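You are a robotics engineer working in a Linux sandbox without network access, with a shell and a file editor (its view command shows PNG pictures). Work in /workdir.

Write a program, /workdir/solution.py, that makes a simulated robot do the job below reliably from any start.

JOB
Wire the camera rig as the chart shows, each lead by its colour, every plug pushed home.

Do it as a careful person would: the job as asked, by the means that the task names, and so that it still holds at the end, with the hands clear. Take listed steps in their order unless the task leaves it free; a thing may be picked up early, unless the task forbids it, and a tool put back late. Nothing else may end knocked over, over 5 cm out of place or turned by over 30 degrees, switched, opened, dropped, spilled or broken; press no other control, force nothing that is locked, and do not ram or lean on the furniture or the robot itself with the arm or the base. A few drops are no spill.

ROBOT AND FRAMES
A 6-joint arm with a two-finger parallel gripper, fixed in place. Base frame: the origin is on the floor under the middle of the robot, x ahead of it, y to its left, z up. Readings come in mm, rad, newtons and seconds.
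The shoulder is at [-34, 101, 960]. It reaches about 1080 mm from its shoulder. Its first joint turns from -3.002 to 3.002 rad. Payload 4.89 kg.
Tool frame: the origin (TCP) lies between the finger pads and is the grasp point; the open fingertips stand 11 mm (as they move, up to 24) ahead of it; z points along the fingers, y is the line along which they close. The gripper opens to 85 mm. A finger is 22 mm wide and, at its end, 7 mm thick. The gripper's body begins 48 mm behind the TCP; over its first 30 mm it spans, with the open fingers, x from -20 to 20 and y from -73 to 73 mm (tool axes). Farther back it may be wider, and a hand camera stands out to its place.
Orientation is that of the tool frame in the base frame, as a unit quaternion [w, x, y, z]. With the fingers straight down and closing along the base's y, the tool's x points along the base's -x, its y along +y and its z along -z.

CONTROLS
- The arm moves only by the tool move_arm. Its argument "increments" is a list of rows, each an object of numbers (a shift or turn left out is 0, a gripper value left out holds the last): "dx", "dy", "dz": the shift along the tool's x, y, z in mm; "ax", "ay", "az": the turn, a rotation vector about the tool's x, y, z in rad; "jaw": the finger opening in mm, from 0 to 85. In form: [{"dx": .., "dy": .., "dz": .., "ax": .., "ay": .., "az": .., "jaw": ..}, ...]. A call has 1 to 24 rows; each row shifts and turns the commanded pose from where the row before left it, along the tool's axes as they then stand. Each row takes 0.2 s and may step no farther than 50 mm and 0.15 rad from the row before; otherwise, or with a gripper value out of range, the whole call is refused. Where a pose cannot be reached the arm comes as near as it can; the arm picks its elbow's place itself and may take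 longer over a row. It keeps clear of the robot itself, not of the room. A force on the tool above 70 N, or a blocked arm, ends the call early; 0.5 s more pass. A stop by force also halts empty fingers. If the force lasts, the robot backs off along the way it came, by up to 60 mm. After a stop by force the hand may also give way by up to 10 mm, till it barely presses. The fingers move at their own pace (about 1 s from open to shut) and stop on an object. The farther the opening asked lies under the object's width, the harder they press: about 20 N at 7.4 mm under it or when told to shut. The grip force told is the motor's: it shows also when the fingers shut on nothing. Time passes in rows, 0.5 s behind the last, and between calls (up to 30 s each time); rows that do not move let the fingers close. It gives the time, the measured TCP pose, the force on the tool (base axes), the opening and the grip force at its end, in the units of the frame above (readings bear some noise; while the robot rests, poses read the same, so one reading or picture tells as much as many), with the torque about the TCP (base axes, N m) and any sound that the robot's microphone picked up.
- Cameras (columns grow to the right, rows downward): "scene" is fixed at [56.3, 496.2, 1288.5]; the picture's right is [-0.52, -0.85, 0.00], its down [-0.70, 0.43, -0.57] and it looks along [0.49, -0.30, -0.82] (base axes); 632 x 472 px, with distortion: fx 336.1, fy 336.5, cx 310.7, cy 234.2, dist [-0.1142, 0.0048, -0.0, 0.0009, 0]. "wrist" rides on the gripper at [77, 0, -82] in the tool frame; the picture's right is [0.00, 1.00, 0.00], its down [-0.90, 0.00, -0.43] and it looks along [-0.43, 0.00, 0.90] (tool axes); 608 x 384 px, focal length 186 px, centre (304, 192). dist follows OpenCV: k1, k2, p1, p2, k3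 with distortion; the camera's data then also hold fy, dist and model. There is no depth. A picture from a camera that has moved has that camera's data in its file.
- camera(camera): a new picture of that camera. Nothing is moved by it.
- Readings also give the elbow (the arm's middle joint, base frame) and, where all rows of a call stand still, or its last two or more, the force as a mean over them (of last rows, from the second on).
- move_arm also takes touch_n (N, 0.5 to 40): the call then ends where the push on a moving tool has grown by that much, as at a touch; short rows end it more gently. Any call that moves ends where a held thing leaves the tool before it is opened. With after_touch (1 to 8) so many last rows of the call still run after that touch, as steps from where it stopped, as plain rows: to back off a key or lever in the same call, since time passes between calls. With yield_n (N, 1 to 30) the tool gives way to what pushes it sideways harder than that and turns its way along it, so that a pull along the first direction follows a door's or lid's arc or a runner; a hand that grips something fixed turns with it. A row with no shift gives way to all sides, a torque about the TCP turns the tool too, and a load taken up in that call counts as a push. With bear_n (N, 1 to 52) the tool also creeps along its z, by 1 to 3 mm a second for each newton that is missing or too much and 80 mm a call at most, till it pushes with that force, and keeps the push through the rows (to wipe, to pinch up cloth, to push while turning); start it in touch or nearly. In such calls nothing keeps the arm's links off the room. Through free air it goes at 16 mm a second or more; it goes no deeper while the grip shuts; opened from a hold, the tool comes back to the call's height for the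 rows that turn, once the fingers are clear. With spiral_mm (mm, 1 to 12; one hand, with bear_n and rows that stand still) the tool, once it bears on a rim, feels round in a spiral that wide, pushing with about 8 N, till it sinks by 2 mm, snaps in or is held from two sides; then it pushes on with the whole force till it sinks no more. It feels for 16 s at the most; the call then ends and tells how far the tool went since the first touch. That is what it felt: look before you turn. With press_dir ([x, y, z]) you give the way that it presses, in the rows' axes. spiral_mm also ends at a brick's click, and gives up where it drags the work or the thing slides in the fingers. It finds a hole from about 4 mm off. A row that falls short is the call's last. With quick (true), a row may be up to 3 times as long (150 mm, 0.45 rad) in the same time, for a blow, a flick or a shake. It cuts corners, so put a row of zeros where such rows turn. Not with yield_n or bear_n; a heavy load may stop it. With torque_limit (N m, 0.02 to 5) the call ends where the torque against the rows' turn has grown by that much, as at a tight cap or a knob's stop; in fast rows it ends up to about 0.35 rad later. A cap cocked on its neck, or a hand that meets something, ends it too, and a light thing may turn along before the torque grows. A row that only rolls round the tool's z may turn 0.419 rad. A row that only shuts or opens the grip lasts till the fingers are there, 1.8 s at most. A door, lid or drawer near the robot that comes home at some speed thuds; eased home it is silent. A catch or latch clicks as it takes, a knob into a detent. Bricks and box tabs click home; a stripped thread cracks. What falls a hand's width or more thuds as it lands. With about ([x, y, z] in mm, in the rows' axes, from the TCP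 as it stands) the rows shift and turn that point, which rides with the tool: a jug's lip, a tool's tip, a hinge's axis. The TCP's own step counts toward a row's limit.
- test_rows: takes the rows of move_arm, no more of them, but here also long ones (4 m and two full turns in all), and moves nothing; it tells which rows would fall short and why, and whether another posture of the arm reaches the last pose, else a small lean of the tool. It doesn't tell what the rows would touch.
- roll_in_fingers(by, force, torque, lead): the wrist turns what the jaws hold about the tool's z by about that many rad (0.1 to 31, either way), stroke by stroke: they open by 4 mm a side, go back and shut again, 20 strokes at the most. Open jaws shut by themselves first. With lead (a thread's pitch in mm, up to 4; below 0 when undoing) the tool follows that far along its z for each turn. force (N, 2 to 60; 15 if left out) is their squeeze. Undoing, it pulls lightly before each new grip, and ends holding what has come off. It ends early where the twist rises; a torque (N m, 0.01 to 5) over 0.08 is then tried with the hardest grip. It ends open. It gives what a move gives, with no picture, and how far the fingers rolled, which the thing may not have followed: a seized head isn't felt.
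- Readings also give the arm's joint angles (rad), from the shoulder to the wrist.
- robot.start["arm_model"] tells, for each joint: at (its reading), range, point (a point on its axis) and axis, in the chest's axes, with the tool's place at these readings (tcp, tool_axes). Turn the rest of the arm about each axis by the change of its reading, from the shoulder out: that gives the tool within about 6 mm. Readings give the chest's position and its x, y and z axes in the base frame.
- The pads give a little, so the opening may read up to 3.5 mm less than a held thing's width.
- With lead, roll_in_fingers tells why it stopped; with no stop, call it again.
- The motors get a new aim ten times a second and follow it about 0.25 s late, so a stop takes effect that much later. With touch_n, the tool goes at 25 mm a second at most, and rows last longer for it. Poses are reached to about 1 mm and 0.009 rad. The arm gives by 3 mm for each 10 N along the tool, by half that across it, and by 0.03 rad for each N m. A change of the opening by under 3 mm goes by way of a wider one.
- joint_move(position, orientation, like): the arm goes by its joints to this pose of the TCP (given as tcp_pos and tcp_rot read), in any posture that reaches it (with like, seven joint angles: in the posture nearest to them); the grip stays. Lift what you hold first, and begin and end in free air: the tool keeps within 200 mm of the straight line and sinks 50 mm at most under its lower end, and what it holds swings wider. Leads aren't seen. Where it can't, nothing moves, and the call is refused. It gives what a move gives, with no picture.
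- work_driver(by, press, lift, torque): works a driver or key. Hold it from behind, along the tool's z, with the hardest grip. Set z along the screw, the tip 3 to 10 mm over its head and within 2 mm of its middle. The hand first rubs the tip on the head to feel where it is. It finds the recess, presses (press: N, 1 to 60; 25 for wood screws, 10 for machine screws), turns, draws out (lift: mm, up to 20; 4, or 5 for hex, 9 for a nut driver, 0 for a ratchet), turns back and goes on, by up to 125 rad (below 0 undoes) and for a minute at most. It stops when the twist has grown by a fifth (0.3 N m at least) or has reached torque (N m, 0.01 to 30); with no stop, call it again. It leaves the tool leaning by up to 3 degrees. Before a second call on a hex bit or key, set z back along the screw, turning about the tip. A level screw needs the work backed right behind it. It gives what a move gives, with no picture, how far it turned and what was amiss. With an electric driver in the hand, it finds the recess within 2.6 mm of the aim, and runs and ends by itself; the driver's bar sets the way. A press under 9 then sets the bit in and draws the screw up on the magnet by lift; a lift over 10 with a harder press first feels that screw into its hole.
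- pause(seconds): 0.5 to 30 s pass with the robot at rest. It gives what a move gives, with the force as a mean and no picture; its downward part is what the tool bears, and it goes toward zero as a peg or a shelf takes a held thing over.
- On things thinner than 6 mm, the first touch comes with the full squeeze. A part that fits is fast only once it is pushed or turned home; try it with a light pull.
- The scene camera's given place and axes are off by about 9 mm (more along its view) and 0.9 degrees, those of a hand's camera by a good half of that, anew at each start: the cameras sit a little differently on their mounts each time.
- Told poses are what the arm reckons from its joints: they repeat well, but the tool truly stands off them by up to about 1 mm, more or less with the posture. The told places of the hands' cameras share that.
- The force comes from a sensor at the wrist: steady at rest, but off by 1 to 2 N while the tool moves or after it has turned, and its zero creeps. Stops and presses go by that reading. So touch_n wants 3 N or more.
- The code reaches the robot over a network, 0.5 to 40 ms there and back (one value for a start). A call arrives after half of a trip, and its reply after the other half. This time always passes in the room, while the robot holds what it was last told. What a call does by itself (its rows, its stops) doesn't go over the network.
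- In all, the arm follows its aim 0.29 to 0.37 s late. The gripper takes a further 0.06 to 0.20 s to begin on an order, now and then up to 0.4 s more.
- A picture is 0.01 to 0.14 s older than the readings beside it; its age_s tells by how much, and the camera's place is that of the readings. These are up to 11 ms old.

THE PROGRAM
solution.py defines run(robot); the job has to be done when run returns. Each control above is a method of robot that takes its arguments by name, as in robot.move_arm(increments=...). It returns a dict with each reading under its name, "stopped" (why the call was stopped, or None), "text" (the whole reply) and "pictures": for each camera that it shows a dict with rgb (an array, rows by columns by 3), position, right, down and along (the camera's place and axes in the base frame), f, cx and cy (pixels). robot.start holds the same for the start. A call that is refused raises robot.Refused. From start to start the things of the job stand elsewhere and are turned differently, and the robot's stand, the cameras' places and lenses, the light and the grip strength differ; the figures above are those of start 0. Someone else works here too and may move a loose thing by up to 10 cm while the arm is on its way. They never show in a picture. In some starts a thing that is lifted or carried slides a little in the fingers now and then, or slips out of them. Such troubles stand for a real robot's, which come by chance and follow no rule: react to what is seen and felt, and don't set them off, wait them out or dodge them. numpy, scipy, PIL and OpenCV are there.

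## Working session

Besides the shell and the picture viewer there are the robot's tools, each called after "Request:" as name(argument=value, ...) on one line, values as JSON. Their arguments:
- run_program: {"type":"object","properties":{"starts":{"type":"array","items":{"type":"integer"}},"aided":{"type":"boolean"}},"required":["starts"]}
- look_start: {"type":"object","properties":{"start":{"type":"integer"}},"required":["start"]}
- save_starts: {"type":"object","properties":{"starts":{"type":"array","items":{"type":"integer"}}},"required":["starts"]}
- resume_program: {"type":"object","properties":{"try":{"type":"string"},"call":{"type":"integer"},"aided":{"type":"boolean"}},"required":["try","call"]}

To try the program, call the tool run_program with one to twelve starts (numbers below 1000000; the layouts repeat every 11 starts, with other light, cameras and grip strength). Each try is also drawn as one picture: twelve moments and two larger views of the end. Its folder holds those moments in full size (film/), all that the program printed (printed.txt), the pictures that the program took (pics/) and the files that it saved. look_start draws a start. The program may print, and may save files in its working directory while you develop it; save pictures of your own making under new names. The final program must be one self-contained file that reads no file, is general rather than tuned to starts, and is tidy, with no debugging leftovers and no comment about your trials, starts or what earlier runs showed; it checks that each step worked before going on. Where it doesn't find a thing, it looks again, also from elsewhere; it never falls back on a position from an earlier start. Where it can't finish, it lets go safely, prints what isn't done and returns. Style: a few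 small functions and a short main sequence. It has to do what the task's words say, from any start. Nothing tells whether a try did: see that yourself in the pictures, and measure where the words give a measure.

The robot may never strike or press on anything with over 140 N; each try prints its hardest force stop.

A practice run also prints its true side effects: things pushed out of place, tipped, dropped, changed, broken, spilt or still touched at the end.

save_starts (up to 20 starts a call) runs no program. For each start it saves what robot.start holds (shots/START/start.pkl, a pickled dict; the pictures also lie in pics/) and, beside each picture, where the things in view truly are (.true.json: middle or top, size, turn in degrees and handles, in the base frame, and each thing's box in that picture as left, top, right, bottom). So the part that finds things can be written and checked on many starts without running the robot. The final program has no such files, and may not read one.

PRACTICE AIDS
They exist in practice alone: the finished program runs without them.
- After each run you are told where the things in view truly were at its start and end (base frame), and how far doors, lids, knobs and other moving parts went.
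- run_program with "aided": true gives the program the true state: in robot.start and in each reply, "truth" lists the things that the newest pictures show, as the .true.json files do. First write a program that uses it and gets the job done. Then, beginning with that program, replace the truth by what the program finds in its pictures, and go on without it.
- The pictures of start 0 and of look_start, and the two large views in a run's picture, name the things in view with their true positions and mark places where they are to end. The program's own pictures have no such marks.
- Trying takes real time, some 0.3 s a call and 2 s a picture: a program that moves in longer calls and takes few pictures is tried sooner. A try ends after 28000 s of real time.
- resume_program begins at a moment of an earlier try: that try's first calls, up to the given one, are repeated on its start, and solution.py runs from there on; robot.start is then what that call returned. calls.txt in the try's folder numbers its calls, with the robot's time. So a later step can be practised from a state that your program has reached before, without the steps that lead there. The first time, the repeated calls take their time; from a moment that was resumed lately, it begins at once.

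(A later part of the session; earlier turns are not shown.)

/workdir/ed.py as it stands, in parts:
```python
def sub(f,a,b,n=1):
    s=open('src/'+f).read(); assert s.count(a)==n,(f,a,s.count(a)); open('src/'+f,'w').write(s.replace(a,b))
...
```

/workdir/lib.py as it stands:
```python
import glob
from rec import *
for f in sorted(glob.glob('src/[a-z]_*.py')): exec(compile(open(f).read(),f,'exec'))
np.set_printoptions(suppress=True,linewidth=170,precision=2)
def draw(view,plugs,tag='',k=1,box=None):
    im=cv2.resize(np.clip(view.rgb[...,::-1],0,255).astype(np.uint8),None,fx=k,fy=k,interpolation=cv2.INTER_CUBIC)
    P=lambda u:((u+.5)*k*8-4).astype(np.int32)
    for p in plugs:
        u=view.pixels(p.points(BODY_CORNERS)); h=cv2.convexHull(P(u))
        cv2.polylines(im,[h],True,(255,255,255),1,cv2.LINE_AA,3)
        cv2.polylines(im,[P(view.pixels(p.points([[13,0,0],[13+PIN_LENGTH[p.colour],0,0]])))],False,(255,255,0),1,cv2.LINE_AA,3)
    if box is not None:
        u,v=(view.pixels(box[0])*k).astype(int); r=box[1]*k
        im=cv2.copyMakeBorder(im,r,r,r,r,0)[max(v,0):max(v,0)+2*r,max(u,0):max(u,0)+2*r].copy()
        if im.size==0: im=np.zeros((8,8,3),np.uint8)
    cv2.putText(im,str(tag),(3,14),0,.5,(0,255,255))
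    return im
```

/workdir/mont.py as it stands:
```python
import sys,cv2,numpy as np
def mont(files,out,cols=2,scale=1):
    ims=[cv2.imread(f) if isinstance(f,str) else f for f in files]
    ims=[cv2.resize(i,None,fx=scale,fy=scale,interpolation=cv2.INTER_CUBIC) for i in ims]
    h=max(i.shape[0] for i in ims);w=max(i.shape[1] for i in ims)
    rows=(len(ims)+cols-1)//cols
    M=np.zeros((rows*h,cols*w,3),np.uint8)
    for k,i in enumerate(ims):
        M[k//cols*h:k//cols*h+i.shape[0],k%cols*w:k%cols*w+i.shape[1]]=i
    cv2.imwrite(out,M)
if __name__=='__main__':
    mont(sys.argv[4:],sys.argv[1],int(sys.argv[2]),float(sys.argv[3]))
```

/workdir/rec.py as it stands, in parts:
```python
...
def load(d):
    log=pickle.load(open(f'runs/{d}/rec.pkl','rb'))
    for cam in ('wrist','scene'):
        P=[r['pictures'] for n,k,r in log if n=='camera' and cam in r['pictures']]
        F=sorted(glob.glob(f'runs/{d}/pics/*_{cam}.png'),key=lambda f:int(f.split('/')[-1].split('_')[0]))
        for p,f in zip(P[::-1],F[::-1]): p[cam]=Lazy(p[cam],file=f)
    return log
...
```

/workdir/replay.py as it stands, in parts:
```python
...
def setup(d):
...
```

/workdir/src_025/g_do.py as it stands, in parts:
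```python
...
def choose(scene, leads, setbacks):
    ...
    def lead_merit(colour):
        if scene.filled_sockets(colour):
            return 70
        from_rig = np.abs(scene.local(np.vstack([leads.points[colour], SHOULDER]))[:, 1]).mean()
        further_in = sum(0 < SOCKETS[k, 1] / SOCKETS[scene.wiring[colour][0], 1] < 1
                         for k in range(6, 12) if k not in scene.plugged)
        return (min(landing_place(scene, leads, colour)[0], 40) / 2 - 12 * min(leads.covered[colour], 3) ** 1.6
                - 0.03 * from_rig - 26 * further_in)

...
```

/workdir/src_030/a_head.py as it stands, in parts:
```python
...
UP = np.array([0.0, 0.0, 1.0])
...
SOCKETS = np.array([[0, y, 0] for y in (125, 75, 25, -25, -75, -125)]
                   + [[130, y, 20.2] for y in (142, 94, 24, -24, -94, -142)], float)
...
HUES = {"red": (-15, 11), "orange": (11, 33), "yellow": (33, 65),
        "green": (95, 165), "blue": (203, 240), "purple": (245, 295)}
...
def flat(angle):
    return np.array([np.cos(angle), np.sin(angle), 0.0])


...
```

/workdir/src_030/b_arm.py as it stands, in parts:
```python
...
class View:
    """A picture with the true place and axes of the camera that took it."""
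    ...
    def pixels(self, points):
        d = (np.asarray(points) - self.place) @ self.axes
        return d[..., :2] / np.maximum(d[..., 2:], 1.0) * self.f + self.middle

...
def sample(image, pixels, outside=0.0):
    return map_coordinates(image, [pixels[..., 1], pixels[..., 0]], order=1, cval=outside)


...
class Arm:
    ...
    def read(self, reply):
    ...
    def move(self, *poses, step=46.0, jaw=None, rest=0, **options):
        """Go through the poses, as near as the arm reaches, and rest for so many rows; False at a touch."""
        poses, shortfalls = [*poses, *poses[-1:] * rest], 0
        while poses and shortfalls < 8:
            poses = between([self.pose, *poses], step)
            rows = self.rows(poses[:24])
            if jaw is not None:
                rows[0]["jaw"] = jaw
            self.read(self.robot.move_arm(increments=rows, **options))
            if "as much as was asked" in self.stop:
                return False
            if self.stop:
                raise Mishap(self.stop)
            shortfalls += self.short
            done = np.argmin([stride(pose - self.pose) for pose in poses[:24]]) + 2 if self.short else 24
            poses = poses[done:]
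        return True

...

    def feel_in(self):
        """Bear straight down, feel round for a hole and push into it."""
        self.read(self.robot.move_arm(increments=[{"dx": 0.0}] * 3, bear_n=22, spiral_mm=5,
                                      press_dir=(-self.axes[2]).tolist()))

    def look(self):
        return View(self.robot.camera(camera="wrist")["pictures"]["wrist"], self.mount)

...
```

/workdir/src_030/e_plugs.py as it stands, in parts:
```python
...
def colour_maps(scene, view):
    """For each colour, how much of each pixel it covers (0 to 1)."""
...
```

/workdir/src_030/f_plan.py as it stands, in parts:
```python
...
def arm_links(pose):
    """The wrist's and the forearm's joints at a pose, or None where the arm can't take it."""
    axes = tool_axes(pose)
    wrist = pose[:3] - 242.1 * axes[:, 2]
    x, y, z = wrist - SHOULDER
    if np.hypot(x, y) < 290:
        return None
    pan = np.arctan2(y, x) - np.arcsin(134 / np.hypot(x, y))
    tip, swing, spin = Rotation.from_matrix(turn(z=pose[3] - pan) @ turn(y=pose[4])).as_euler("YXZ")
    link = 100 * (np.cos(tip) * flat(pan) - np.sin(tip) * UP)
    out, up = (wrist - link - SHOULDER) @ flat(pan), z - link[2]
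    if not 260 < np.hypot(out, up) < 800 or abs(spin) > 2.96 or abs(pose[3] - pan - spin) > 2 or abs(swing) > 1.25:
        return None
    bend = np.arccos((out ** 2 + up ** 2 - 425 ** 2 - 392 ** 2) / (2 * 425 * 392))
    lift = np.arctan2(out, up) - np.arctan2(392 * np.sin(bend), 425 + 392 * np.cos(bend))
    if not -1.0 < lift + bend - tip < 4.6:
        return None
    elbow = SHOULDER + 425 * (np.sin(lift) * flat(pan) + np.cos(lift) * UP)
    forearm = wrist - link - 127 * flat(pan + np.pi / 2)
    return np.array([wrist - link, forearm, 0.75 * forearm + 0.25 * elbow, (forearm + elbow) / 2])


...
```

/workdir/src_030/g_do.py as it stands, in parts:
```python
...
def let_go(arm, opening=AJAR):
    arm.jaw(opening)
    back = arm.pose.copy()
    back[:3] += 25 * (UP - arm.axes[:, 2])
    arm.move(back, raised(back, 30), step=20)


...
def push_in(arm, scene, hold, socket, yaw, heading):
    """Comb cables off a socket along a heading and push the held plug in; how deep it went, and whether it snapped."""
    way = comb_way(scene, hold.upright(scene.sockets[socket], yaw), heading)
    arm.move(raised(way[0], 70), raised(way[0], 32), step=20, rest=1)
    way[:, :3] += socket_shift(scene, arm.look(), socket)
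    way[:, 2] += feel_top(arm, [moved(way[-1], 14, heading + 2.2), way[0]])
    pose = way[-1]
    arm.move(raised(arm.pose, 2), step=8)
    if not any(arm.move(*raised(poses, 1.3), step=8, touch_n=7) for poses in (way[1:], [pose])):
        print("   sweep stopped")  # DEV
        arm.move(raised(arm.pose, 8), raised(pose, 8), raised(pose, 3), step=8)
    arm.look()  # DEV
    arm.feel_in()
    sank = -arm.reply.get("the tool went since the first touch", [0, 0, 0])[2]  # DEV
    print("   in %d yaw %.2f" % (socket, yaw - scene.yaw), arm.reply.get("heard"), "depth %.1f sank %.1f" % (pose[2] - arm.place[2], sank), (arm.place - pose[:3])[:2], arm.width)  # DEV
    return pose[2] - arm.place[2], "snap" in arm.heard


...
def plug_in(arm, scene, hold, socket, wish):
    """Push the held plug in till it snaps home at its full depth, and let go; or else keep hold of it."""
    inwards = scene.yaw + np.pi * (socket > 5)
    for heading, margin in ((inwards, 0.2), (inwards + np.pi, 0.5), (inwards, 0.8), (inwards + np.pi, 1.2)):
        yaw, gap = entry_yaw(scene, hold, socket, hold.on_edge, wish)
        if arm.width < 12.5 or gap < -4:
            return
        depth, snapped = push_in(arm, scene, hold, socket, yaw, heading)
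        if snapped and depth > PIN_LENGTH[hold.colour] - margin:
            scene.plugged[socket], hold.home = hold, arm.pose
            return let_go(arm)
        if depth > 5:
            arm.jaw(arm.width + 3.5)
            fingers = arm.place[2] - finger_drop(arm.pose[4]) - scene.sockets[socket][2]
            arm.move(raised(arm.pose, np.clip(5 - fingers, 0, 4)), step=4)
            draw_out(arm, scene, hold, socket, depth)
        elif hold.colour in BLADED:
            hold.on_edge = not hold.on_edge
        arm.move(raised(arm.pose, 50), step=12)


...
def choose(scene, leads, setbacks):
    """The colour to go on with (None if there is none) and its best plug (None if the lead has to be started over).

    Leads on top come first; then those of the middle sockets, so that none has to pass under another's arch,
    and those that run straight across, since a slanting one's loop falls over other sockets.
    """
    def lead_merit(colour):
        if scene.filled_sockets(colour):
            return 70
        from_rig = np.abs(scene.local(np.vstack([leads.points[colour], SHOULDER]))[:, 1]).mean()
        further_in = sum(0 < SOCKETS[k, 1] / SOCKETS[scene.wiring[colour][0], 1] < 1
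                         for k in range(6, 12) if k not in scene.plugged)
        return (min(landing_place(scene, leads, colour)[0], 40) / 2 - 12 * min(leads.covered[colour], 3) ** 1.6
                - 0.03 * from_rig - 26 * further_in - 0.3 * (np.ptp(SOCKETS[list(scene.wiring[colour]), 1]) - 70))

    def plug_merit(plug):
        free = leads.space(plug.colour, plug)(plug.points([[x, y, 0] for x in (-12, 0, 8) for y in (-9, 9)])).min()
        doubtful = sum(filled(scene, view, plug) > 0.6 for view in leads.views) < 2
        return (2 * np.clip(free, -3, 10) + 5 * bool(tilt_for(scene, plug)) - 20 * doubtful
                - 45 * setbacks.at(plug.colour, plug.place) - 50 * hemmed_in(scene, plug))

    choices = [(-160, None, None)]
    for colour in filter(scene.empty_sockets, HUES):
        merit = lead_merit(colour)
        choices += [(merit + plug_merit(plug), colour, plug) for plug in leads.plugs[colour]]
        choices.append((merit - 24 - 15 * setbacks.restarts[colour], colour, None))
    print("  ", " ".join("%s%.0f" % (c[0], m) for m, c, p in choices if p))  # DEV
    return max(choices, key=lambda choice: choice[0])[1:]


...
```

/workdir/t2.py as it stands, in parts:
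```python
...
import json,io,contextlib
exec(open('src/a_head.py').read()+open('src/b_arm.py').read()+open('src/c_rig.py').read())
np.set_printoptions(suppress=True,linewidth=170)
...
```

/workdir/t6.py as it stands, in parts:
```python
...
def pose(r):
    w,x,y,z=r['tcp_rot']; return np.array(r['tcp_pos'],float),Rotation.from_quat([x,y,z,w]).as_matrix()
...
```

```bash
cd /workdir; python3 - <<'E'
from ed import *
sub('f_plan.py','if not 260 < np.hypot(out, up) < 800','if not 210 < np.hypot(out, up) < 800')
sub('g_do.py','''    Leads on top come first; then those of the middle sockets, so that none has to pass under another's arch,
    and those that run straight across, since a slanting one's loop falls over other sockets.
''','''    Leads on top come first; then those of the middle sockets, so that none has to pass under another's arch.
''')
sub('g_do.py',''' - 26 * further_in - 0.3 * (np.ptp(SOCKETS[list(scene.wiring[colour]), 1]) - 70))''',''' - 26 * further_in)''')
sub('g_do.py','''            return let_go(arm)
        if depth > 5:''','''            let_go(arm)
            arm.look()  # DEV
            return
        if depth > 5:''')
E
sh mk.sh; diff -r src src_030; cat crop.py; python3 lg.py 030_start79 030_start85 030_start88 | grep FAIL | cut -c1-300; python3 crop.py 180 430 130 384 5 1.3 030_start79:345-354,367,382,397,460 030_start85:469,484,499,514,567,582,597 030_start88:450,465,480,495
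```

```text
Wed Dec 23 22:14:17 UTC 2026
diff -r src/f_plan.py src_030/f_plan.py
15c15
<     if not 210 < np.hypot(out, up) < 800 or abs(spin) > 2.96 or abs(pose[3] - pan - spin) > 2 or abs(swing) > 1.25:
---
>     if not 260 < np.hypot(out, up) < 800 or abs(spin) > 2.96 or abs(pose[3] - pan - spin) > 2 or abs(swing) > 1.25:
diff -r src/g_do.py src_030/g_do.py
325,327c325
<             let_go(arm)
<             arm.look()  # DEV
<             return
---
>             return let_go(arm)
449c447,448
<     Leads on top come first; then those of the middle sockets, so that none has to pass under another's arch.
---
>     Leads on top come first; then those of the middle sockets, so that none has to pass under another's arch,
>     and those that run straight across, since a slanting one's loop falls over other sockets.
458c457
<                 - 0.03 * from_rig - 26 * further_in)
---
>                 - 0.03 * from_rig - 26 * further_in - 0.3 * (np.ptp(SOCKETS[list(scene.wiring[colour]), 1]) - 70))
# crop.py x0 x1 y0 y1 cols scale RUN:a-b ...
from rec import *
x0,x1,y0,y1,cols=map(int,sys.argv[1:6]); sc=float(sys.argv[6]); ims=[]
for s in sys.argv[7:]:
    d,r=s.split(':'); log=load(d)
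    for part in r.split(','):
        a,b=map(int,(part+'-'+part).split('-')[:2])
        for i,p in pics(log):
            if a<=i<=b:
                im=(255*(p['rgb'][y0:y1,x0:x1,::-1]/255.)**.7).astype(np.uint8); im=cv2.resize(im,None,fx=sc,fy=sc,interpolation=cv2.INTER_CUBIC)
                cv2.putText(im,d[-2:]+' '+str(i),(3,14),0,.55,(0,255,255)); ims.append(im)
mont(ims,'v/a.png',cols,1)
327 n6 ye(594,-359,748,156,0,-2) L0.92 t1.1/1.0 in7y0.0FAIL d13.8 s6.1 sq? t-2.9/-3.1 in7y0.0FAIL d14.0 s6.3 sq? t-2.8/-2.9 in7y0.0FAIL d16.3 s8.5 sq? t-2.9/-3.2 in7y-0.8FAIL d15.5 s8.2 T
165 n3 or(785,-390,749,-98,9,5) >827,-396,-98,L0.8 T sq? t-0.4/-0.3 in4y0.0FAIL d9.0 s8.4 t-1.2/-0.9 in4y0.0OK14.9
448 n9 ye(794,408,748,91,1,-5) L0.8 sq? t2.5/2.3 in2y0.0FAIL d12.2 s10.6 sq? t-1.9/-1.6 in2y0.0FAIL d13.6 s5.7 sq? t-2.4/-2.4 in2y0.0FAIL d13.1 s11.8 sq? t-2.3/-2.4 in2y0.0FAIL d15.5 s7.9
538 n9 ye(714,364,743,64,-9,0) >719,372,64,L0.92 a(-4,-1) a(5,-0) T sq? t2.3/2.4 in2y0.0FAIL d12.8 s12.2 sq? t-2.0/-1.8 in2y0.0FAIL d13.1 s5.3 sq? t-2.4/-0.3 in2y0.0OK15.2
419 n8 or(579,483,746,-164,1,6) >578,579,161,L0.8 T a(4,-0) t-0.8/-1.1 in11y-2.0FAIL d9.4 s5.0 t-0.7/-0.8 in11y-2.0FAIL d13.8 s6.1 t-2.6/-2.7 in11y-2.4FAIL d12.9 s11.4 t-1.3/-1.2 in11y-2.4OK16.5
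```

View /workdir/v/a.png

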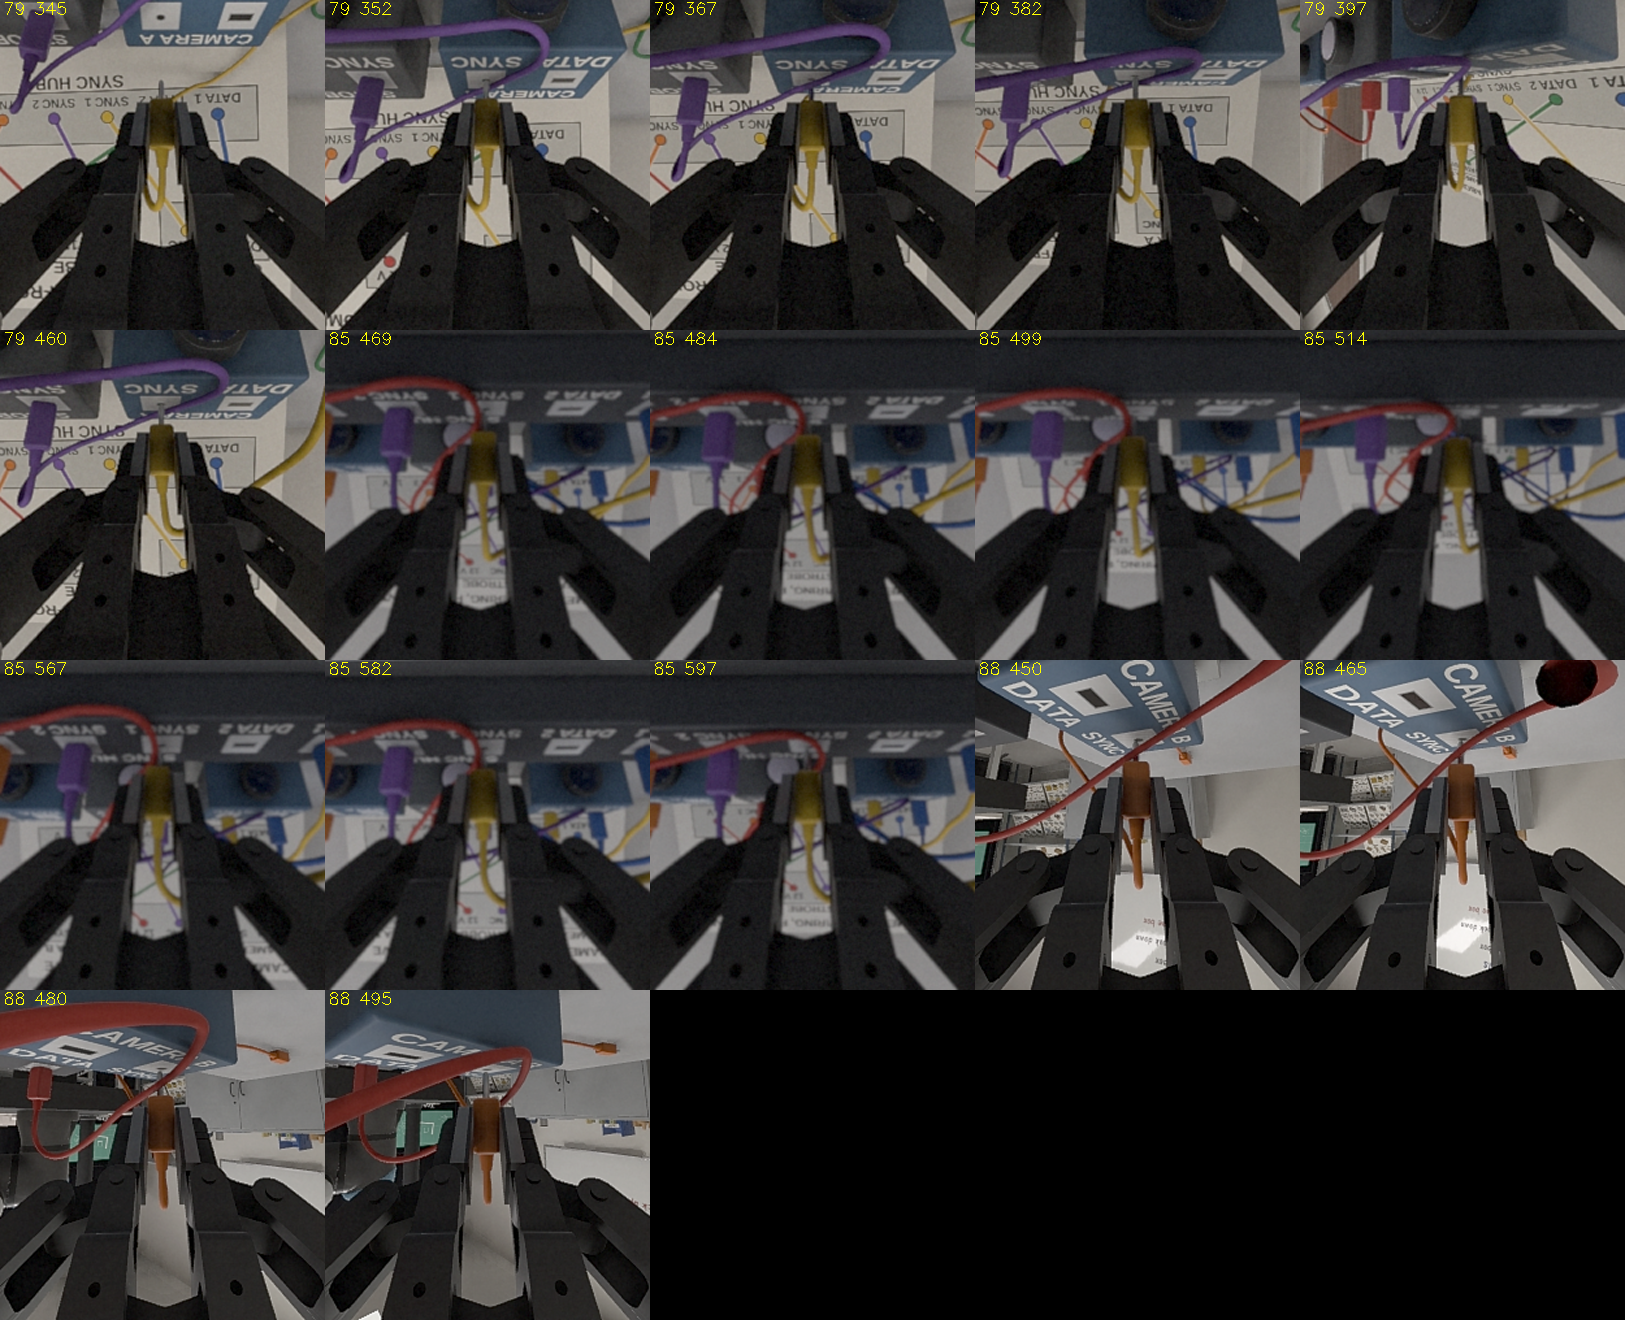

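```bash
cd /workdir; cat rec.py | head -30; cat > pinch.py <<'E'
# collects the picture before each push, with the outcome
from replay import *
import pickle
COL={0:'blue',6:'blue',2:'yellow',7:'yellow',3:'purple',8:'purple',5:'red',9:'red',1:'green',10:'green',4:'orange',11:'orange'}
for d in sys.argv[1:]:
    try: log,P,steps,mount,scene=setup(d)
    except Exception as e: print(d,e); continue
    t=open(f'runs/{d}/log.txt').read()
    ins=re.findall(r'in (\d+) yaw (\S+) (.*?) depth (\S+) sank (\S+)',t)
    calls=[i for i,(n,k,r) in enumerate(log) if 'spiral_mm' in k]; out=[]
    for (s,y,h,dep,sank),i in zip(ins,calls):
        s=int(s); c=COL[s]; home=(770 if c in('yellow','purple','orange') else 775)+(20 if s>5 else 0)
        def foot(j):
            p=log[i][2]['tcp_pos']
            T=[x for x in log[j][2].get('truth') or [] if x['name']==c+' plug' and np.hypot(x['centre'][0]-p[0],x['centre'][1]-p[1])<45]
            return T[0]['foot_top_z'][0]-home if T else np.nan
        if i-1 not in P or (d=='025_start58' and i>1000): continue
        after=[j for j in P if i<j<=i+3]
        out.append(dict(run=d,call=i,s=s,c=c,snap=h=='snap',depth=float(dep),f0=foot(i),f1=foot(min(i+2,len(log)-1)),pic=log[i-1][2]['pictures']['wrist'],
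             after=log[after[0]][2]['pictures']['wrist'] if after else None,yaw=float(y)))
    pickle.dump((scene,mount,out),open(f'pin/{d}.pkl','wb'))
E
mkdir -p pin; ls runs | grep -E '^(02[458]|030)_' | xargs -P2 -n6 python3 pinch.py; du -sh pin
```

```text
import pickle,numpy as np,cv2,sys
from mont import mont
import glob
class Lazy(dict):
    def __missing__(s,k):
        if k!='rgb': raise KeyError(k)
        return cv2.imread(s['file'])[...,::-1]
def load(d):
    log=pickle.load(open(f'runs/{d}/rec.pkl','rb'))
    for cam in ('wrist','scene'):
        P=[r['pictures'] for n,k,r in log if n=='camera' and cam in r['pictures']]
        F=sorted(glob.glob(f'runs/{d}/pics/*_{cam}.png'),key=lambda f:int(f.split('/')[-1].split('_')[0]))
        for p,f in zip(P[::-1],F[::-1]): p[cam]=Lazy(p[cam],file=f)
    return log
def pics(log,cam='wrist'): return [(i,r['pictures'][cam]) for i,(n,k,r) in enumerate(log) if n=='camera' and cam in r['pictures']]
def bgr(p,tag=''):
    im=np.ascontiguousarray(p['rgb'][...,::-1]).copy(); cv2.putText(im,str(tag),(3,14),0,.55,(0,255,255)); return im
if __name__=='__main__':
    log=load(sys.argv[1]); a,b=int(sys.argv[2]),int(sys.argv[3]); 
    ims=[bgr(p,i) for i,(n,k,r) in enumerate(log) if a<=i<=b and n=='camera' for p in r['pictures'].values()]
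    mont(ims,'v/a.png',int(sys.argv[4]) if len(sys.argv)>4 else 3,float(sys.argv[5]) if len(sys.argv)>5 else 1)
024_start47 [Errno 2] No such file or directory: 'runs/024_start47/rec.pkl'
412K	pin
```

```bash
cd /workdir; ls pin | wc -l; diff -rq src src_030; cat > pinch2.py <<'E'
from lib import *
import pickle,glob,rec,__main__
rows=[]
for f in sorted(glob.glob('pin/*.pkl')):
    scene,mount,out=pickle.load(open(f,'rb'))
    for o in out:
        v=View(o['pic'],mount); cov=colour_maps(scene,v); S0=scene.sockets[o['s']]
        ring=S0+np.array([r*flat(a)+z*UP for r in (4,6) for a in np.arange(12)*np.pi/6 for z in (2.5,)])
        px=v.pixels(ring)
        o['sh']={c:float(np.mean(sample(cov[c],px)>.5)) for c in HUES}
        u,w=v.pixels(S0+3*UP).astype(int); o['crop']=np.ascontiguousarray(v.rgb[w-30:w+30,u-40:u+40,::-1]).astype(np.uint8); o['px']=px-[u-40,w-30]
        del o['pic'],o['after']; rows.append(o)
pickle.dump(rows,open('pinch_rows.pkl','wb'))
E
python3 pinch2.py; python3 - <<'E'
import pickle,numpy as np
R=pickle.load(open('/workdir/pinch_rows.pkl','rb')); print(len(R))
for o in R:
    o['x']=max(v for c,v in o['sh'].items() if c!=o['c']); o['own']=o['sh'][o['c']]
    o['k']='pinch' if 1.5<o['f1']<7 and o['depth']>3 else 'miss' if o['depth']<=3 or o['f1']>=7 else 'ok' if o['snap'] else 'nosnap'
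for k in ('ok','pinch','miss','nosnap'):
    x=np.array([o['x'] for o in R if o['k']==k]); w=np.array([o['own'] for o in R if o['k']==k])
    print(k,len(x),np.histogram(x,[0,.01,.1,.2,.3,.5,1.01])[0],'own',np.histogram(w,[0,.01,.1,.2,.3,.5,1.01])[0])
for o in R:
    if o['k']=='pinch' and o['x']<.2: print(o['run'],o['call'],o['s'],o['snap'],o['depth'],o['f0'],o['f1'],round(o['x'],2),round(o['own'],2))
E
```

```text
46
Files src/f_plan.py and src_030/f_plan.py differ
Files src/g_do.py and src_030/g_do.py differ
663
ok 578 [475  11   5  11   6  70] own [577   1   0   0   0   0]
pinch 55 [16  3  2  5 14 15] own [53  2  0  0  0  0]
miss 19 [13  1  0  0  0  5] own [17  0  0  0  0  2]
nosnap 11 [4 1 0 1 0 5] own [10  0  0  0  1  0]
024_start41 185 4 False 8.6 5.0 6.0 0.0 0.0
024_start43 564 11 False 13.6 2.0 2.0 0.0 0.0
024_start45 326 8 False 10.6 3.0 2.0 0.0 0.0
024_start45 430 7 False 10.3 4.0 4.0 0.0 0.0
025_start49 509 6 False 7.5 2.0 2.0 0.04 0.0
025_start49 542 6 False 7.4 2.0 2.0 0.0 0.0
025_start51 369 2 False 13.1 2.0 3.0 0.0 0.0
025_start52 184 4 False 10.3 4.0 5.0 0.0 0.0
025_start58 516 11 False 8.1 5.0 6.0 0.0 0.0
025_start69 318 2 False 11.0 4.0 4.0 0.0 0.0
028_start70 150 7 False 10.1 4.0 5.0 0.0 0.0
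028_start71 396 11 False 13.4 2.0 3.0 0.0 0.0
028_start73 206 2 False 9.7 4.0 5.0 0.0 0.0
028_start77 179 2 False 10.2 4.0 5.0 0.0 0.0
030_start79 353 7 False 13.8 2.0 3.0 0.17 0.0
030_start79 383 7 False 16.3 2.0 3.0 0.08 0.0
030_start79 461 7 True 14.0 1.0 2.0 0.12 0.0
030_start85 194 4 False 9.0 4.0 6.0 0.0 0.0
030_start86 239 6 False 8.5 2.0 2.0 0.0 0.0
030_start87 110 3 False 12.9 5.0 6.0 0.0 0.0
030_start88 481 11 False 12.9 2.0 2.0 0.04 0.0
```

```bash
cd /workdir; cat > pinch3.py <<'E'
import pickle,numpy as np,cv2,sys
from mont import mont
R=pickle.load(open('/workdir/pinch_rows.pkl','rb'))
for o in R:
    o['x']=max(v for c,v in o['sh'].items() if c!=o['c'] and (c!='blue' or o['s']<6)); o['own']=o['sh'][o['c']]
    o['k']='pinch' if 1.5<o['f1']<7 and o['depth']>3 else 'miss' if o['depth']<=3 or o['f1']>=7 else 'ok' if o['snap'] else 'nosnap'
def im(o):
    i=cv2.resize((255*(o['crop']/255.)**.7).astype(np.uint8),None,fx=2.5,fy=2.5,interpolation=cv2.INTER_CUBIC)
    for p in o['px'][12::2]: cv2.circle(i,tuple(((p+.5)*2.5).astype(int)),1,(255,255,0))
    cv2.putText(i,f"{o['run'][-2:]} {o['call']} s{o['s']} {o['k']} {o['f1']:.0f} {o['x']:.2f}",(2,12),0,.4,(0,255,255)); return i
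if __name__=='__main__':
    for k in ('ok','pinch','miss','nosnap'):
        x=np.array([o['x'] for o in R if o['k']==k]); print(k,len(x),np.histogram(x,[0,.01,.1,.2,.3,.5,1.01])[0])
    mont([im(o) for o in R if o['k']=='pinch' and o['x']<.2]+[im(o) for o in R if o['k']=='ok' and o['x']>.1][:42],'v/a.png',8,1)
E
python3 pinch3.py
```

```text
ok 578 [475  11   5  11   6  70]
pinch 55 [16  3  2  5 14 15]
miss 19 [13  1  0  0  0  5]
nosnap 11 [4 1 0 1 0 5]
```

View /workdir/v/a.png

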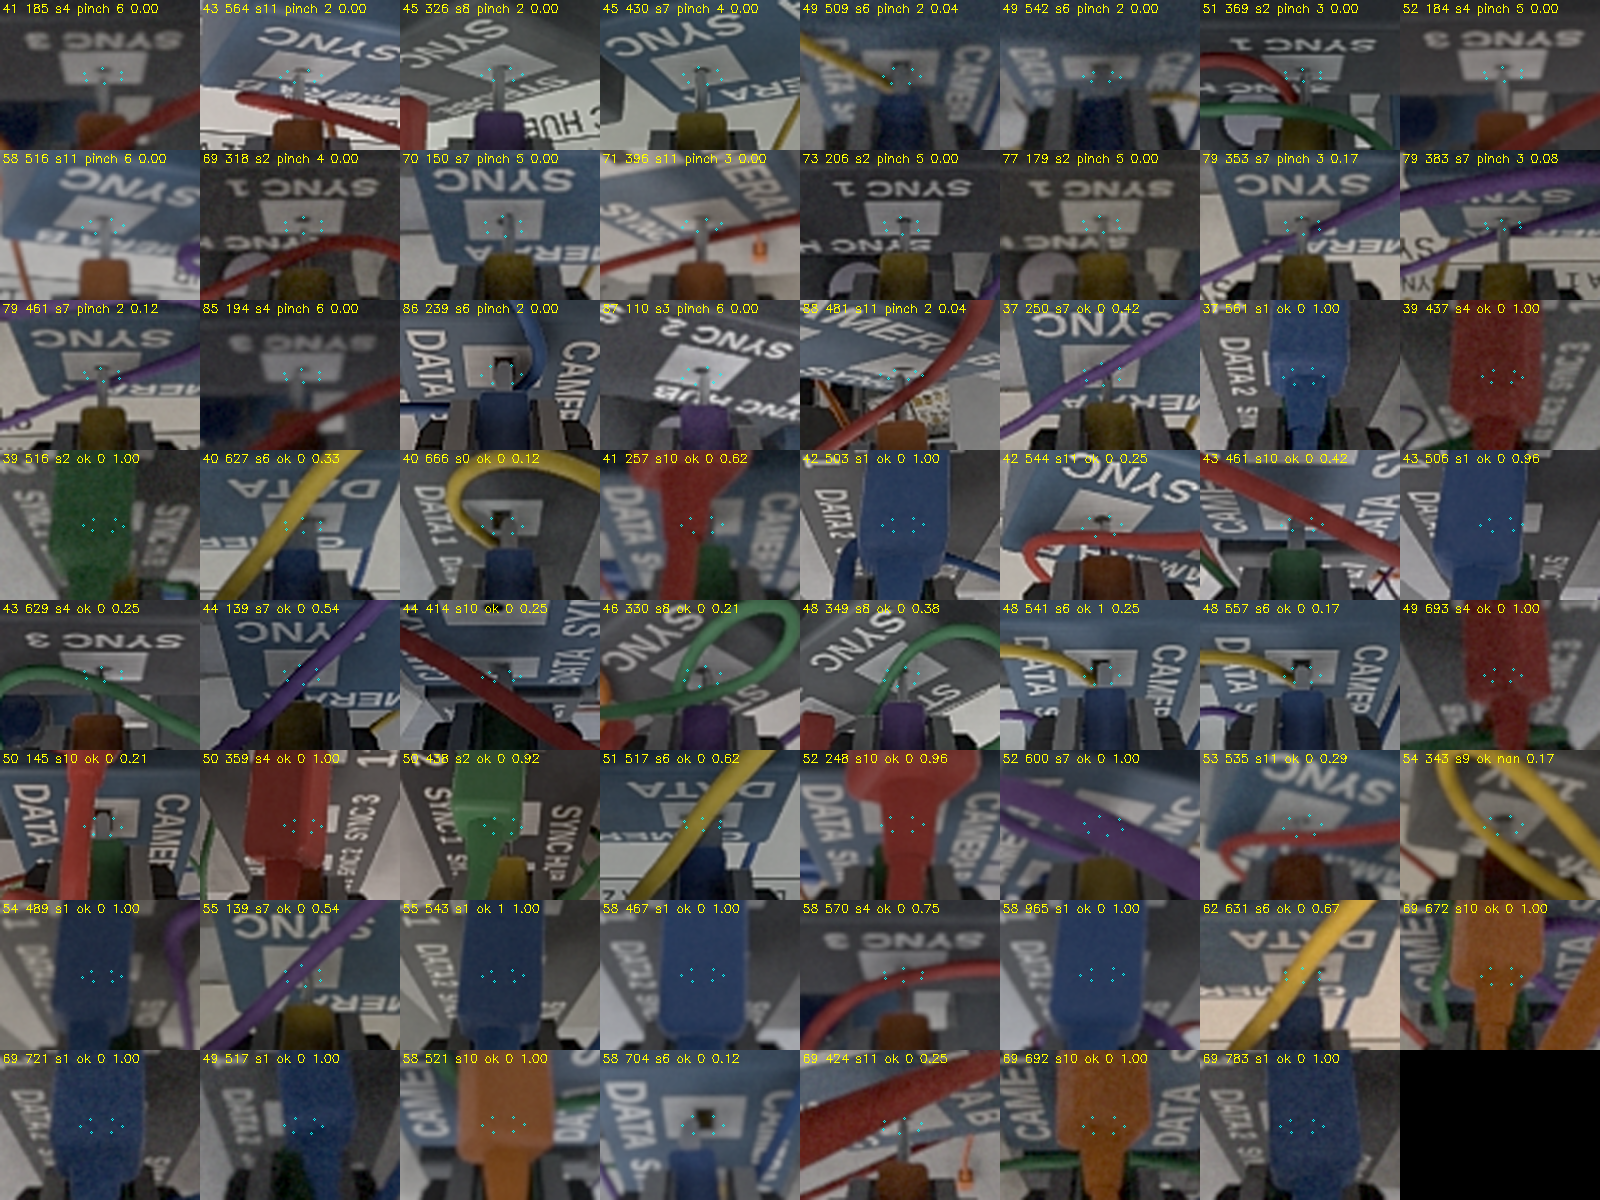

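```bash
cd /workdir; python3 - <<'E'
from rec import *
import glob,collections
log=load('030_start79')
for i in (460,461,462,463):
    n,k,r=log[i]; print(i,n,{a:b for a,b in k.items() if a!='increments'},k.get('increments',[''])[0]); print('   ',r['text'][:900].replace('\n',' | '))
C=collections.Counter()
for d in sorted(glob.glob('runs/0[01]*/rec.pkl')):
    try: L=pickle.load(open(d,'rb'))
    except Exception as e: continue
    for n,k,r in L:
        if 'bear_n' in k: C[(d[5:8],k['bear_n'],k.get('spiral_mm'),str(r.get('heard')))]+=1
print(sorted(C.items(),key=str)[:60])
E
```

```text
460 camera {'camera': 'wrist'} 
    taken
461 move_arm {'bear_n': 22, 'spiral_mm': 5, 'press_dir': [0.7037374895225065, 0.008514026338268501, 0.7104090773604119]} {'dx': 0.0}
    clock: 893.6 | tcp_pos: [729.1, 157.1, 834.5] | tcp_rot: [0.41, 0.034, 0.911, -0.019] | force: [0.6, -0.5, 2.0] | mean force: [-1.17, -0.63, 8.64] | ft_torque: [0.03, 0.18, 0.04] | width: 14.0 | grasp_force: 37.3 | joint angles: [0.077, 0.716, 0.0, 2.021, 3.574, 1.689, 0.098] | elbow: [336.9, 27.9, 1281.0] | joints allow a turn about the tool's z of: [2.967, -3.142] | the tool went since the first touch: [-2.1, 0.0, -5.7] | chest position: [-0.1, -0.0, 960.0] | chest axes: [[1.0, 0.0, 0.0], [0.0, 1.0, 0.0], [0.0, 0.0, 1.0]] | heard: snap | stopped in row 3: it sank and bears again, or is held from two sides; the commanded pose is now the measured one
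462 move_arm {} {'jaw': 23.0}
    clock: 894.9 | tcp_pos: [729.1, 157.1, 834.5] | tcp_rot: [0.409, 0.034, 0.912, -0.018] | force: [0.2, -0.4, 0.4] | mean force: [0.43, -0.25, 0.71] | ft_torque: [0.05, 0.05, 0.05] | width: 22.8 | grasp_force: 0.1 | joint angles: [0.077, 0.716, 0.0, 2.021, 3.574, 1.689, 0.098] | elbow: [336.9, 27.9, 1281.0] | joints allow a turn about the tool's z of: [2.967, -3.142] | chest position: [-0.1, -0.0, 960.0] | chest axes: [[1.0, 0.0, 0.0], [0.0, 1.0, 0.0], [0.0, 0.0, 1.0]]
463 move_arm {} {'dx': -6.261393154406663, 'dy': -0.07111700856093776, 'dz': -13.857641605270688, 'ax': -0.004468941788005621, 'ay': -1.1277342473697282e-05, 'az': 0.005046966508809536}
    clock: 896.6 | tcp_pos: [711.1, 158.8, 905.6] | tcp_rot: [0.408, 0.035, 0.912, -0.016] | force: [0.2, -0.3, -0.2] | ft_torque: [0.03, 0.01, 0.03] | width: 22.8 | grasp_force: 0.1 | joint angles: [0.08, 0.525, 0.0, 2.072, 3.431, 1.688, 0.105] | elbow: [272.0, 23.9, 1328.0] | joints allow a turn about the tool's z of: [2.967, -3.142] | chest position: [-0.1, -0.0, 960.0] | chest axes: [[1.0, 0.0, 0.0], [0.0, 1.0, 0.0], [0.0, 0.0, 1.0]]
[(('007', 25, 5, 'snap'), 8), (('008', 22, 5, 'snap'), 8), (('009', 22, 5, 'None'), 6), (('009', 22, 5, 'snap'), 100), (('012', 22, 5, 'None'), 7), (('012', 22, 5, 'snap'), 51), (('014', 22, 5, 'None'), 27), (('014', 22, 5, 'snap'), 91), (('015', 22, 5, 'None'), 26), (('015', 22, 5, 'snap'), 73), (('019', 22, 5, 'None'), 14), (('019', 22, 5, 'snap'), 95)]
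```

```bash
cd /workdir; cat > resid.py <<'E'
import pickle,numpy as np,collections
from pinch3 import R
L={}
rows=[]
for o in R:
    d=o['run']
    if d not in L: L={d:pickle.load(open(f'runs/{d}/rec.pkl','rb'))}
    log=L[d]; i=o['call']; r,r2=log[i][2],log[i+1][2]
    if 'jaw' not in log[i+1][1].get('increments',[{}])[0] or o['k']=='miss': continue
    rows.append((o['k'],o['snap'],o['f0'],o['f1'],r['force'][2]-r2['mean force'][2] if 'mean force' in r2 else np.nan,r['tcp_pos'][2]-r2['tcp_pos'][2],r['mean force'][2],o['depth']-(14 if o['c'] in('yellow','purple','orange') else 9),d,i,o['s'],r['clock']-log[i-1][2]['clock']))
ok=np.array([r[4:8] for r in rows if r[1] and r[3]<=0]); np.set_printoptions(precision=2,suppress=True)
print(len(ok)); print(np.nanpercentile(ok,[0,1,5,25,50,75,95,99,100],axis=0).T)
for r in sorted(rows,key=lambda r:(not r[1],r[3])):
    if r[3]>=1: print(r[1],'f%.0f/%.0f'%r[2:4],'resid %.1f dz %.1f mean %.1f depth %.1f'%r[4:8],*r[8:11],'%.1fs'%r[11])
E
python3 resid.py
```

```text
Traceback (most recent call last):
  File "/workdir/resid.py", line 10, in <module>
    rows.append((o['k'],o['snap'],o['f0'],o['f1'],r['force'][2]-r2['mean force'][2] if 'mean force' in r2 else np.nan,r['tcp_pos'][2]-r2['tcp_pos'][2],r['mean force'][2],o['depth']-(14 if o['c'] in('yellow','purple','orange') else 9),d,i,o['s'],r['clock']-log[i-1][2]['clock']))
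                                                                                                                                                                                                                                                                ~~~~~~~~~~~^^^^^^^^^
KeyError: 'clock'
```

```bash
cd /workdir; sed -i "s/log\[i-1\]\[2\]\['clock'\]/log[i-2][2].get('clock',0)/" resid.py; python3 resid.py
```

```text
477
[[-1.47 -0.69 -0.08  0.59  1.06  1.56  2.49  3.21  4.17]
 [-0.8  -0.4  -0.1   0.    0.    0.8   1.2   1.32  1.5 ]
 [ 6.68  6.8   7.11  7.62  8.2   8.73  9.49 10.07 12.4 ]
 [-1.    0.    0.2   0.5   0.8   1.1   1.7   3.32  4.9 ]]
True f0/1 resid 1.2 dz 0.1 mean 9.2 depth 0.1 024_start43 114 3 5.8s
True f1/1 resid 1.4 dz 1.1 mean 7.6 depth -0.7 024_start43 547 11 4.8s
True f1/1 resid 1.1 dz 0.9 mean 8.8 depth -0.6 025_start48 541 6 3.8s
True f0/1 resid -0.0 dz 0.2 mean 8.3 depth 0.2 025_start55 543 1 3.5s
True f1/1 resid -1.8 dz -0.4 mean 8.5 depth -0.4 025_start58 533 11 12.6s
True f1/2 resid 1.3 dz 0.1 mean 9.5 depth 0.2 025_start58 211 3 4.9s
True f1/2 resid 1.0 dz 1.0 mean 7.5 depth -0.5 025_start69 207 3 5.2s
True f1/3 resid 1.9 dz 0.9 mean 9.4 depth -0.5 025_start69 302 2 3.9s
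True f2/1 resid 1.4 dz 1.0 mean 9.0 depth -1.1 028_start75 268 6 3.7s
True f0/1 resid -0.1 dz 0.1 mean 9.1 depth -0.1 028_start76 555 1 6.5s
True f1/2 resid 2.3 dz 0.0 mean 8.8 depth 0.6 028_start71 411 11 5.2s
True f2/2 resid 1.1 dz 0.8 mean 9.1 depth -1.1 028_start77 473 1 3.7s
True f0/1 resid 2.2 dz -0.1 mean 7.5 depth 0.4 030_start79 149 11 5.3s
True f1/2 resid 1.3 dz 0.0 mean 8.6 depth 0.0 030_start79 461 7 4.9s
True f1/1 resid 0.7 dz 0.0 mean 9.8 depth 0.7 030_start82 402 11 5.8s
True f1/1 resid 1.3 dz 0.1 mean 8.0 depth 0.5 030_start84 227 3 4.3s
True f1/1 resid 0.9 dz 0.0 mean 9.4 depth 0.1 030_start89 555 1 4.2s
True f0/1 resid 1.5 dz 0.1 mean 8.1 depth 0.5 028_start49 397 11 4.5s
True f0/1 resid 0.5 dz 1.1 mean 8.3 depth 0.2 028_start58 670 1 5.1s
False f1/1 resid 1.7 dz 0.0 mean 10.8 depth 1.8 025_start49 316 10 6.8s
False f0/1 resid -0.1 dz -0.2 mean 10.4 depth -0.1 025_start55 510 1 6.0s
False f0/1 resid 0.2 dz -0.2 mean 8.4 depth 0.4 025_start55 527 1 11.2s
False f2/2 resid 0.8 dz 0.9 mean 10.0 depth -1.1 025_start59 442 7 6.8s
False f2/3 resid -0.1 dz -0.2 mean 8.8 depth -0.9 025_start51 369 2 12.4s
False f3/3 resid 1.8 dz 0.8 mean 8.6 depth -1.7 025_start58 647 3 7.4s
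False f2/3 resid -1.1 dz -0.5 mean 8.8 depth -1.1 025_start58 664 3 10.8s
False f3/3 resid -1.1 dz 0.0 mean 8.5 depth -2.3 025_start58 697 3 4.9s
False f2/3 resid 1.1 dz 0.1 mean 9.8 depth 0.9 025_start58 894 3 7.4s
False f2/3 resid -0.1 dz -0.2 mean 10.8 depth 1.4 025_start58 911 3 5.0s
False f2/3 resid 2.4 dz 1.0 mean 9.3 depth -1.9 025_start62 553 3 3.6s
False f3/4 resid -1.4 dz -1.0 mean 10.0 depth -2.9 025_start58 680 3 10.1s
False f4/4 resid 9.0 dz 0.1 mean 8.4 depth -2.1 025_start62 670 0 17.2s
False f4/5 resid 0.6 dz 0.0 mean 8.9 depth -3.7 025_start52 184 4 11.0s
False f4/5 resid -0.4 dz -0.3 mean 7.7 depth -3.5 025_start58 806 3 3.2s
False f5/6 resid 3.2 dz 0.6 mean 9.2 depth -5.9 025_start58 516 11 12.7s
False f5/6 resid 0.6 dz 0.6 mean 8.5 depth -6.3 025_start58 756 3 5.4s
False f5/6 resid -0.4 dz 0.9 mean 8.3 depth -5.3 025_start58 773 3 3.0s
False f5/6 resid 0.7 dz -0.1 mean 10.5 depth -3.8 025_start58 878 3 5.7s
False f1/1 resid -0.2 dz 0.5 mean 10.7 depth -0.1 028_start58 570 1 5.9s
False f0/1 resid 0.7 dz 0.0 mean 9.7 depth 0.8 028_start58 601 1 3.9s
False f0/1 resid 1.3 dz 0.0 mean 9.7 depth 2.0 028_start58 616 1 8.4s
False f1/1 resid 0.9 dz -0.1 mean 8.6 depth 0.5 028_start72 1073 10 3.3s
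False f2/2 resid 0.8 dz 0.9 mean 9.9 depth -0.4 024_start43 564 11 7.4s
False f3/2 resid 6.2 dz 0.0 mean 6.9 depth -3.4 024_start45 326 8 18.6s
False f2/2 resid 11.9 dz 0.0 mean 7.6 depth -1.5 025_start49 509 6 17.6s
False f2/2 resid 1.6 dz 0.0 mean 9.2 depth -1.6 025_start49 542 6 7.6s
False f2/2 resid 0.5 dz 0.0 mean 9.2 depth 0.0 030_start79 368 7 13.5s
False f2/2 resid 0.9 dz 0.0 mean 10.4 depth 1.5 030_start79 398 7 7.8s
False f2/2 resid 9.4 dz 0.0 mean 7.5 depth -0.5 030_start86 239 6 17.5s
False f2/3 resid 1.0 dz 0.0 mean 9.2 depth -0.6 028_start71 396 11 6.2s
False f2/3 resid 0.4 dz 0.0 mean 10.2 depth -0.2 030_start79 353 7 7.3s
False f2/3 resid 0.9 dz 0.0 mean 11.6 depth 2.3 030_start79 383 7 8.0s
False f2/3 resid 1.8 dz 0.8 mean 7.3 depth -1.8 030_start85 470 2 3.3s
False f2/3 resid 0.7 dz 0.0 mean 9.2 depth -0.4 030_start85 485 2 12.5s
False f2/3 resid 1.1 dz 0.0 mean 8.9 depth -0.9 030_start85 500 2 4.4s
False f2/3 resid 1.6 dz 0.0 mean 11.1 depth 1.5 030_start85 515 2 8.6s
False f2/3 resid 1.6 dz 0.6 mean 9.4 depth -1.2 030_start85 568 2 4.6s
False f2/3 resid 0.6 dz 0.0 mean 8.4 depth -0.9 030_start85 583 2 12.3s
False f4/5 resid -1.7 dz -0.1 mean 8.4 depth -3.9 028_start70 150 7 10.3s
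False f4/5 resid -0.6 dz 0.0 mean 7.0 depth -4.3 028_start73 206 2 8.9s
False f4/5 resid 0.7 dz 0.0 mean 7.4 depth -3.8 028_start77 179 2 10.3s
False f4/6 resid 0.9 dz 0.0 mean 8.3 depth -5.0 030_start85 194 4 6.3s
False f2/2 resid 1.4 dz 0.9 mean 8.8 depth -1.1 030_start88 481 11 3.5s
False f3/3 resid -0.7 dz -0.6 mean 6.8 depth -2.5 025_start49 710 4 4.7s
False f2/3 resid 1.5 dz 0.0 mean 8.9 depth -1.3 025_start69 334 2 12.7s
False f3/3 resid 2.5 dz 0.1 mean 8.5 depth -2.4 028_start58 586 1 16.9s
False f2/3 resid 0.9 dz 0.0 mean 9.4 depth -0.2 030_start88 466 11 10.9s
False f4/4 resid 6.8 dz 0.0 mean 7.0 depth -3.7 024_start45 430 7 18.5s
False f4/4 resid 1.0 dz 0.0 mean 7.6 depth -3.0 025_start69 318 2 3.5s
False f4/5 resid 0.9 dz -0.2 mean 9.7 depth -4.1 028_start78 444 4 5.5s
False f4/5 resid 0.9 dz 0.0 mean 8.7 depth -4.6 030_start88 451 11 6.8s
False f4/5 resid 0.2 dz -0.2 mean 9.2 depth -3.7 030_start89 442 4 9.9s
False f5/6 resid 0.9 dz 0.0 mean 8.0 depth -5.4 024_start41 185 4 5.7s
False f5/6 resid -1.3 dz -0.4 mean 9.7 depth -3.7 025_start58 789 3 12.9s
False f5/6 resid 1.2 dz 0.1 mean 13.6 depth -1.1 030_start87 110 3 7.4s
```

```bash
cd /workdir; python3 - <<'E'
from ed import *
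sub('b_arm.py','''    def feel_in(self):
        """Bear straight down, feel round for a hole and push into it."""
        self.read(self.robot.move_arm(increments=[{"dx": 0.0}] * 3, bear_n=22, spiral_mm=5,''','''    def feel_in(self, force):
        """Bear straight down, feel round for a hole and push into it with that force."""
        self.read(self.robot.move_arm(increments=[{"dx": 0.0}] * 3, bear_n=force, spiral_mm=5,''')
sub('g_do.py','''    arm.feel_in()
''','''    for force in (11, 14, 17, 22):
        arm.feel_in(force)
        print("   force %d depth %.1f" % (force, pose[2] - arm.place[2]), arm.heard)  # DEV
        if "snap" in arm.heard or pose[2] - arm.place[2] < 2:
            break
    arm.look()  # DEV
''')
E
sh mk.sh && grep -c "11, 14, 17, 22" solution.py && grep -c "210 < np.hypot" solution.py; grep -c "np.ptp(SOCKETS" solution.py; rm -rf src_031; cp -r src src_031; df -h . | tail -1
```

```text
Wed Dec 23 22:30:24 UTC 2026
1
1
0
/dev/vda        252G   11G   71G  14% /
```

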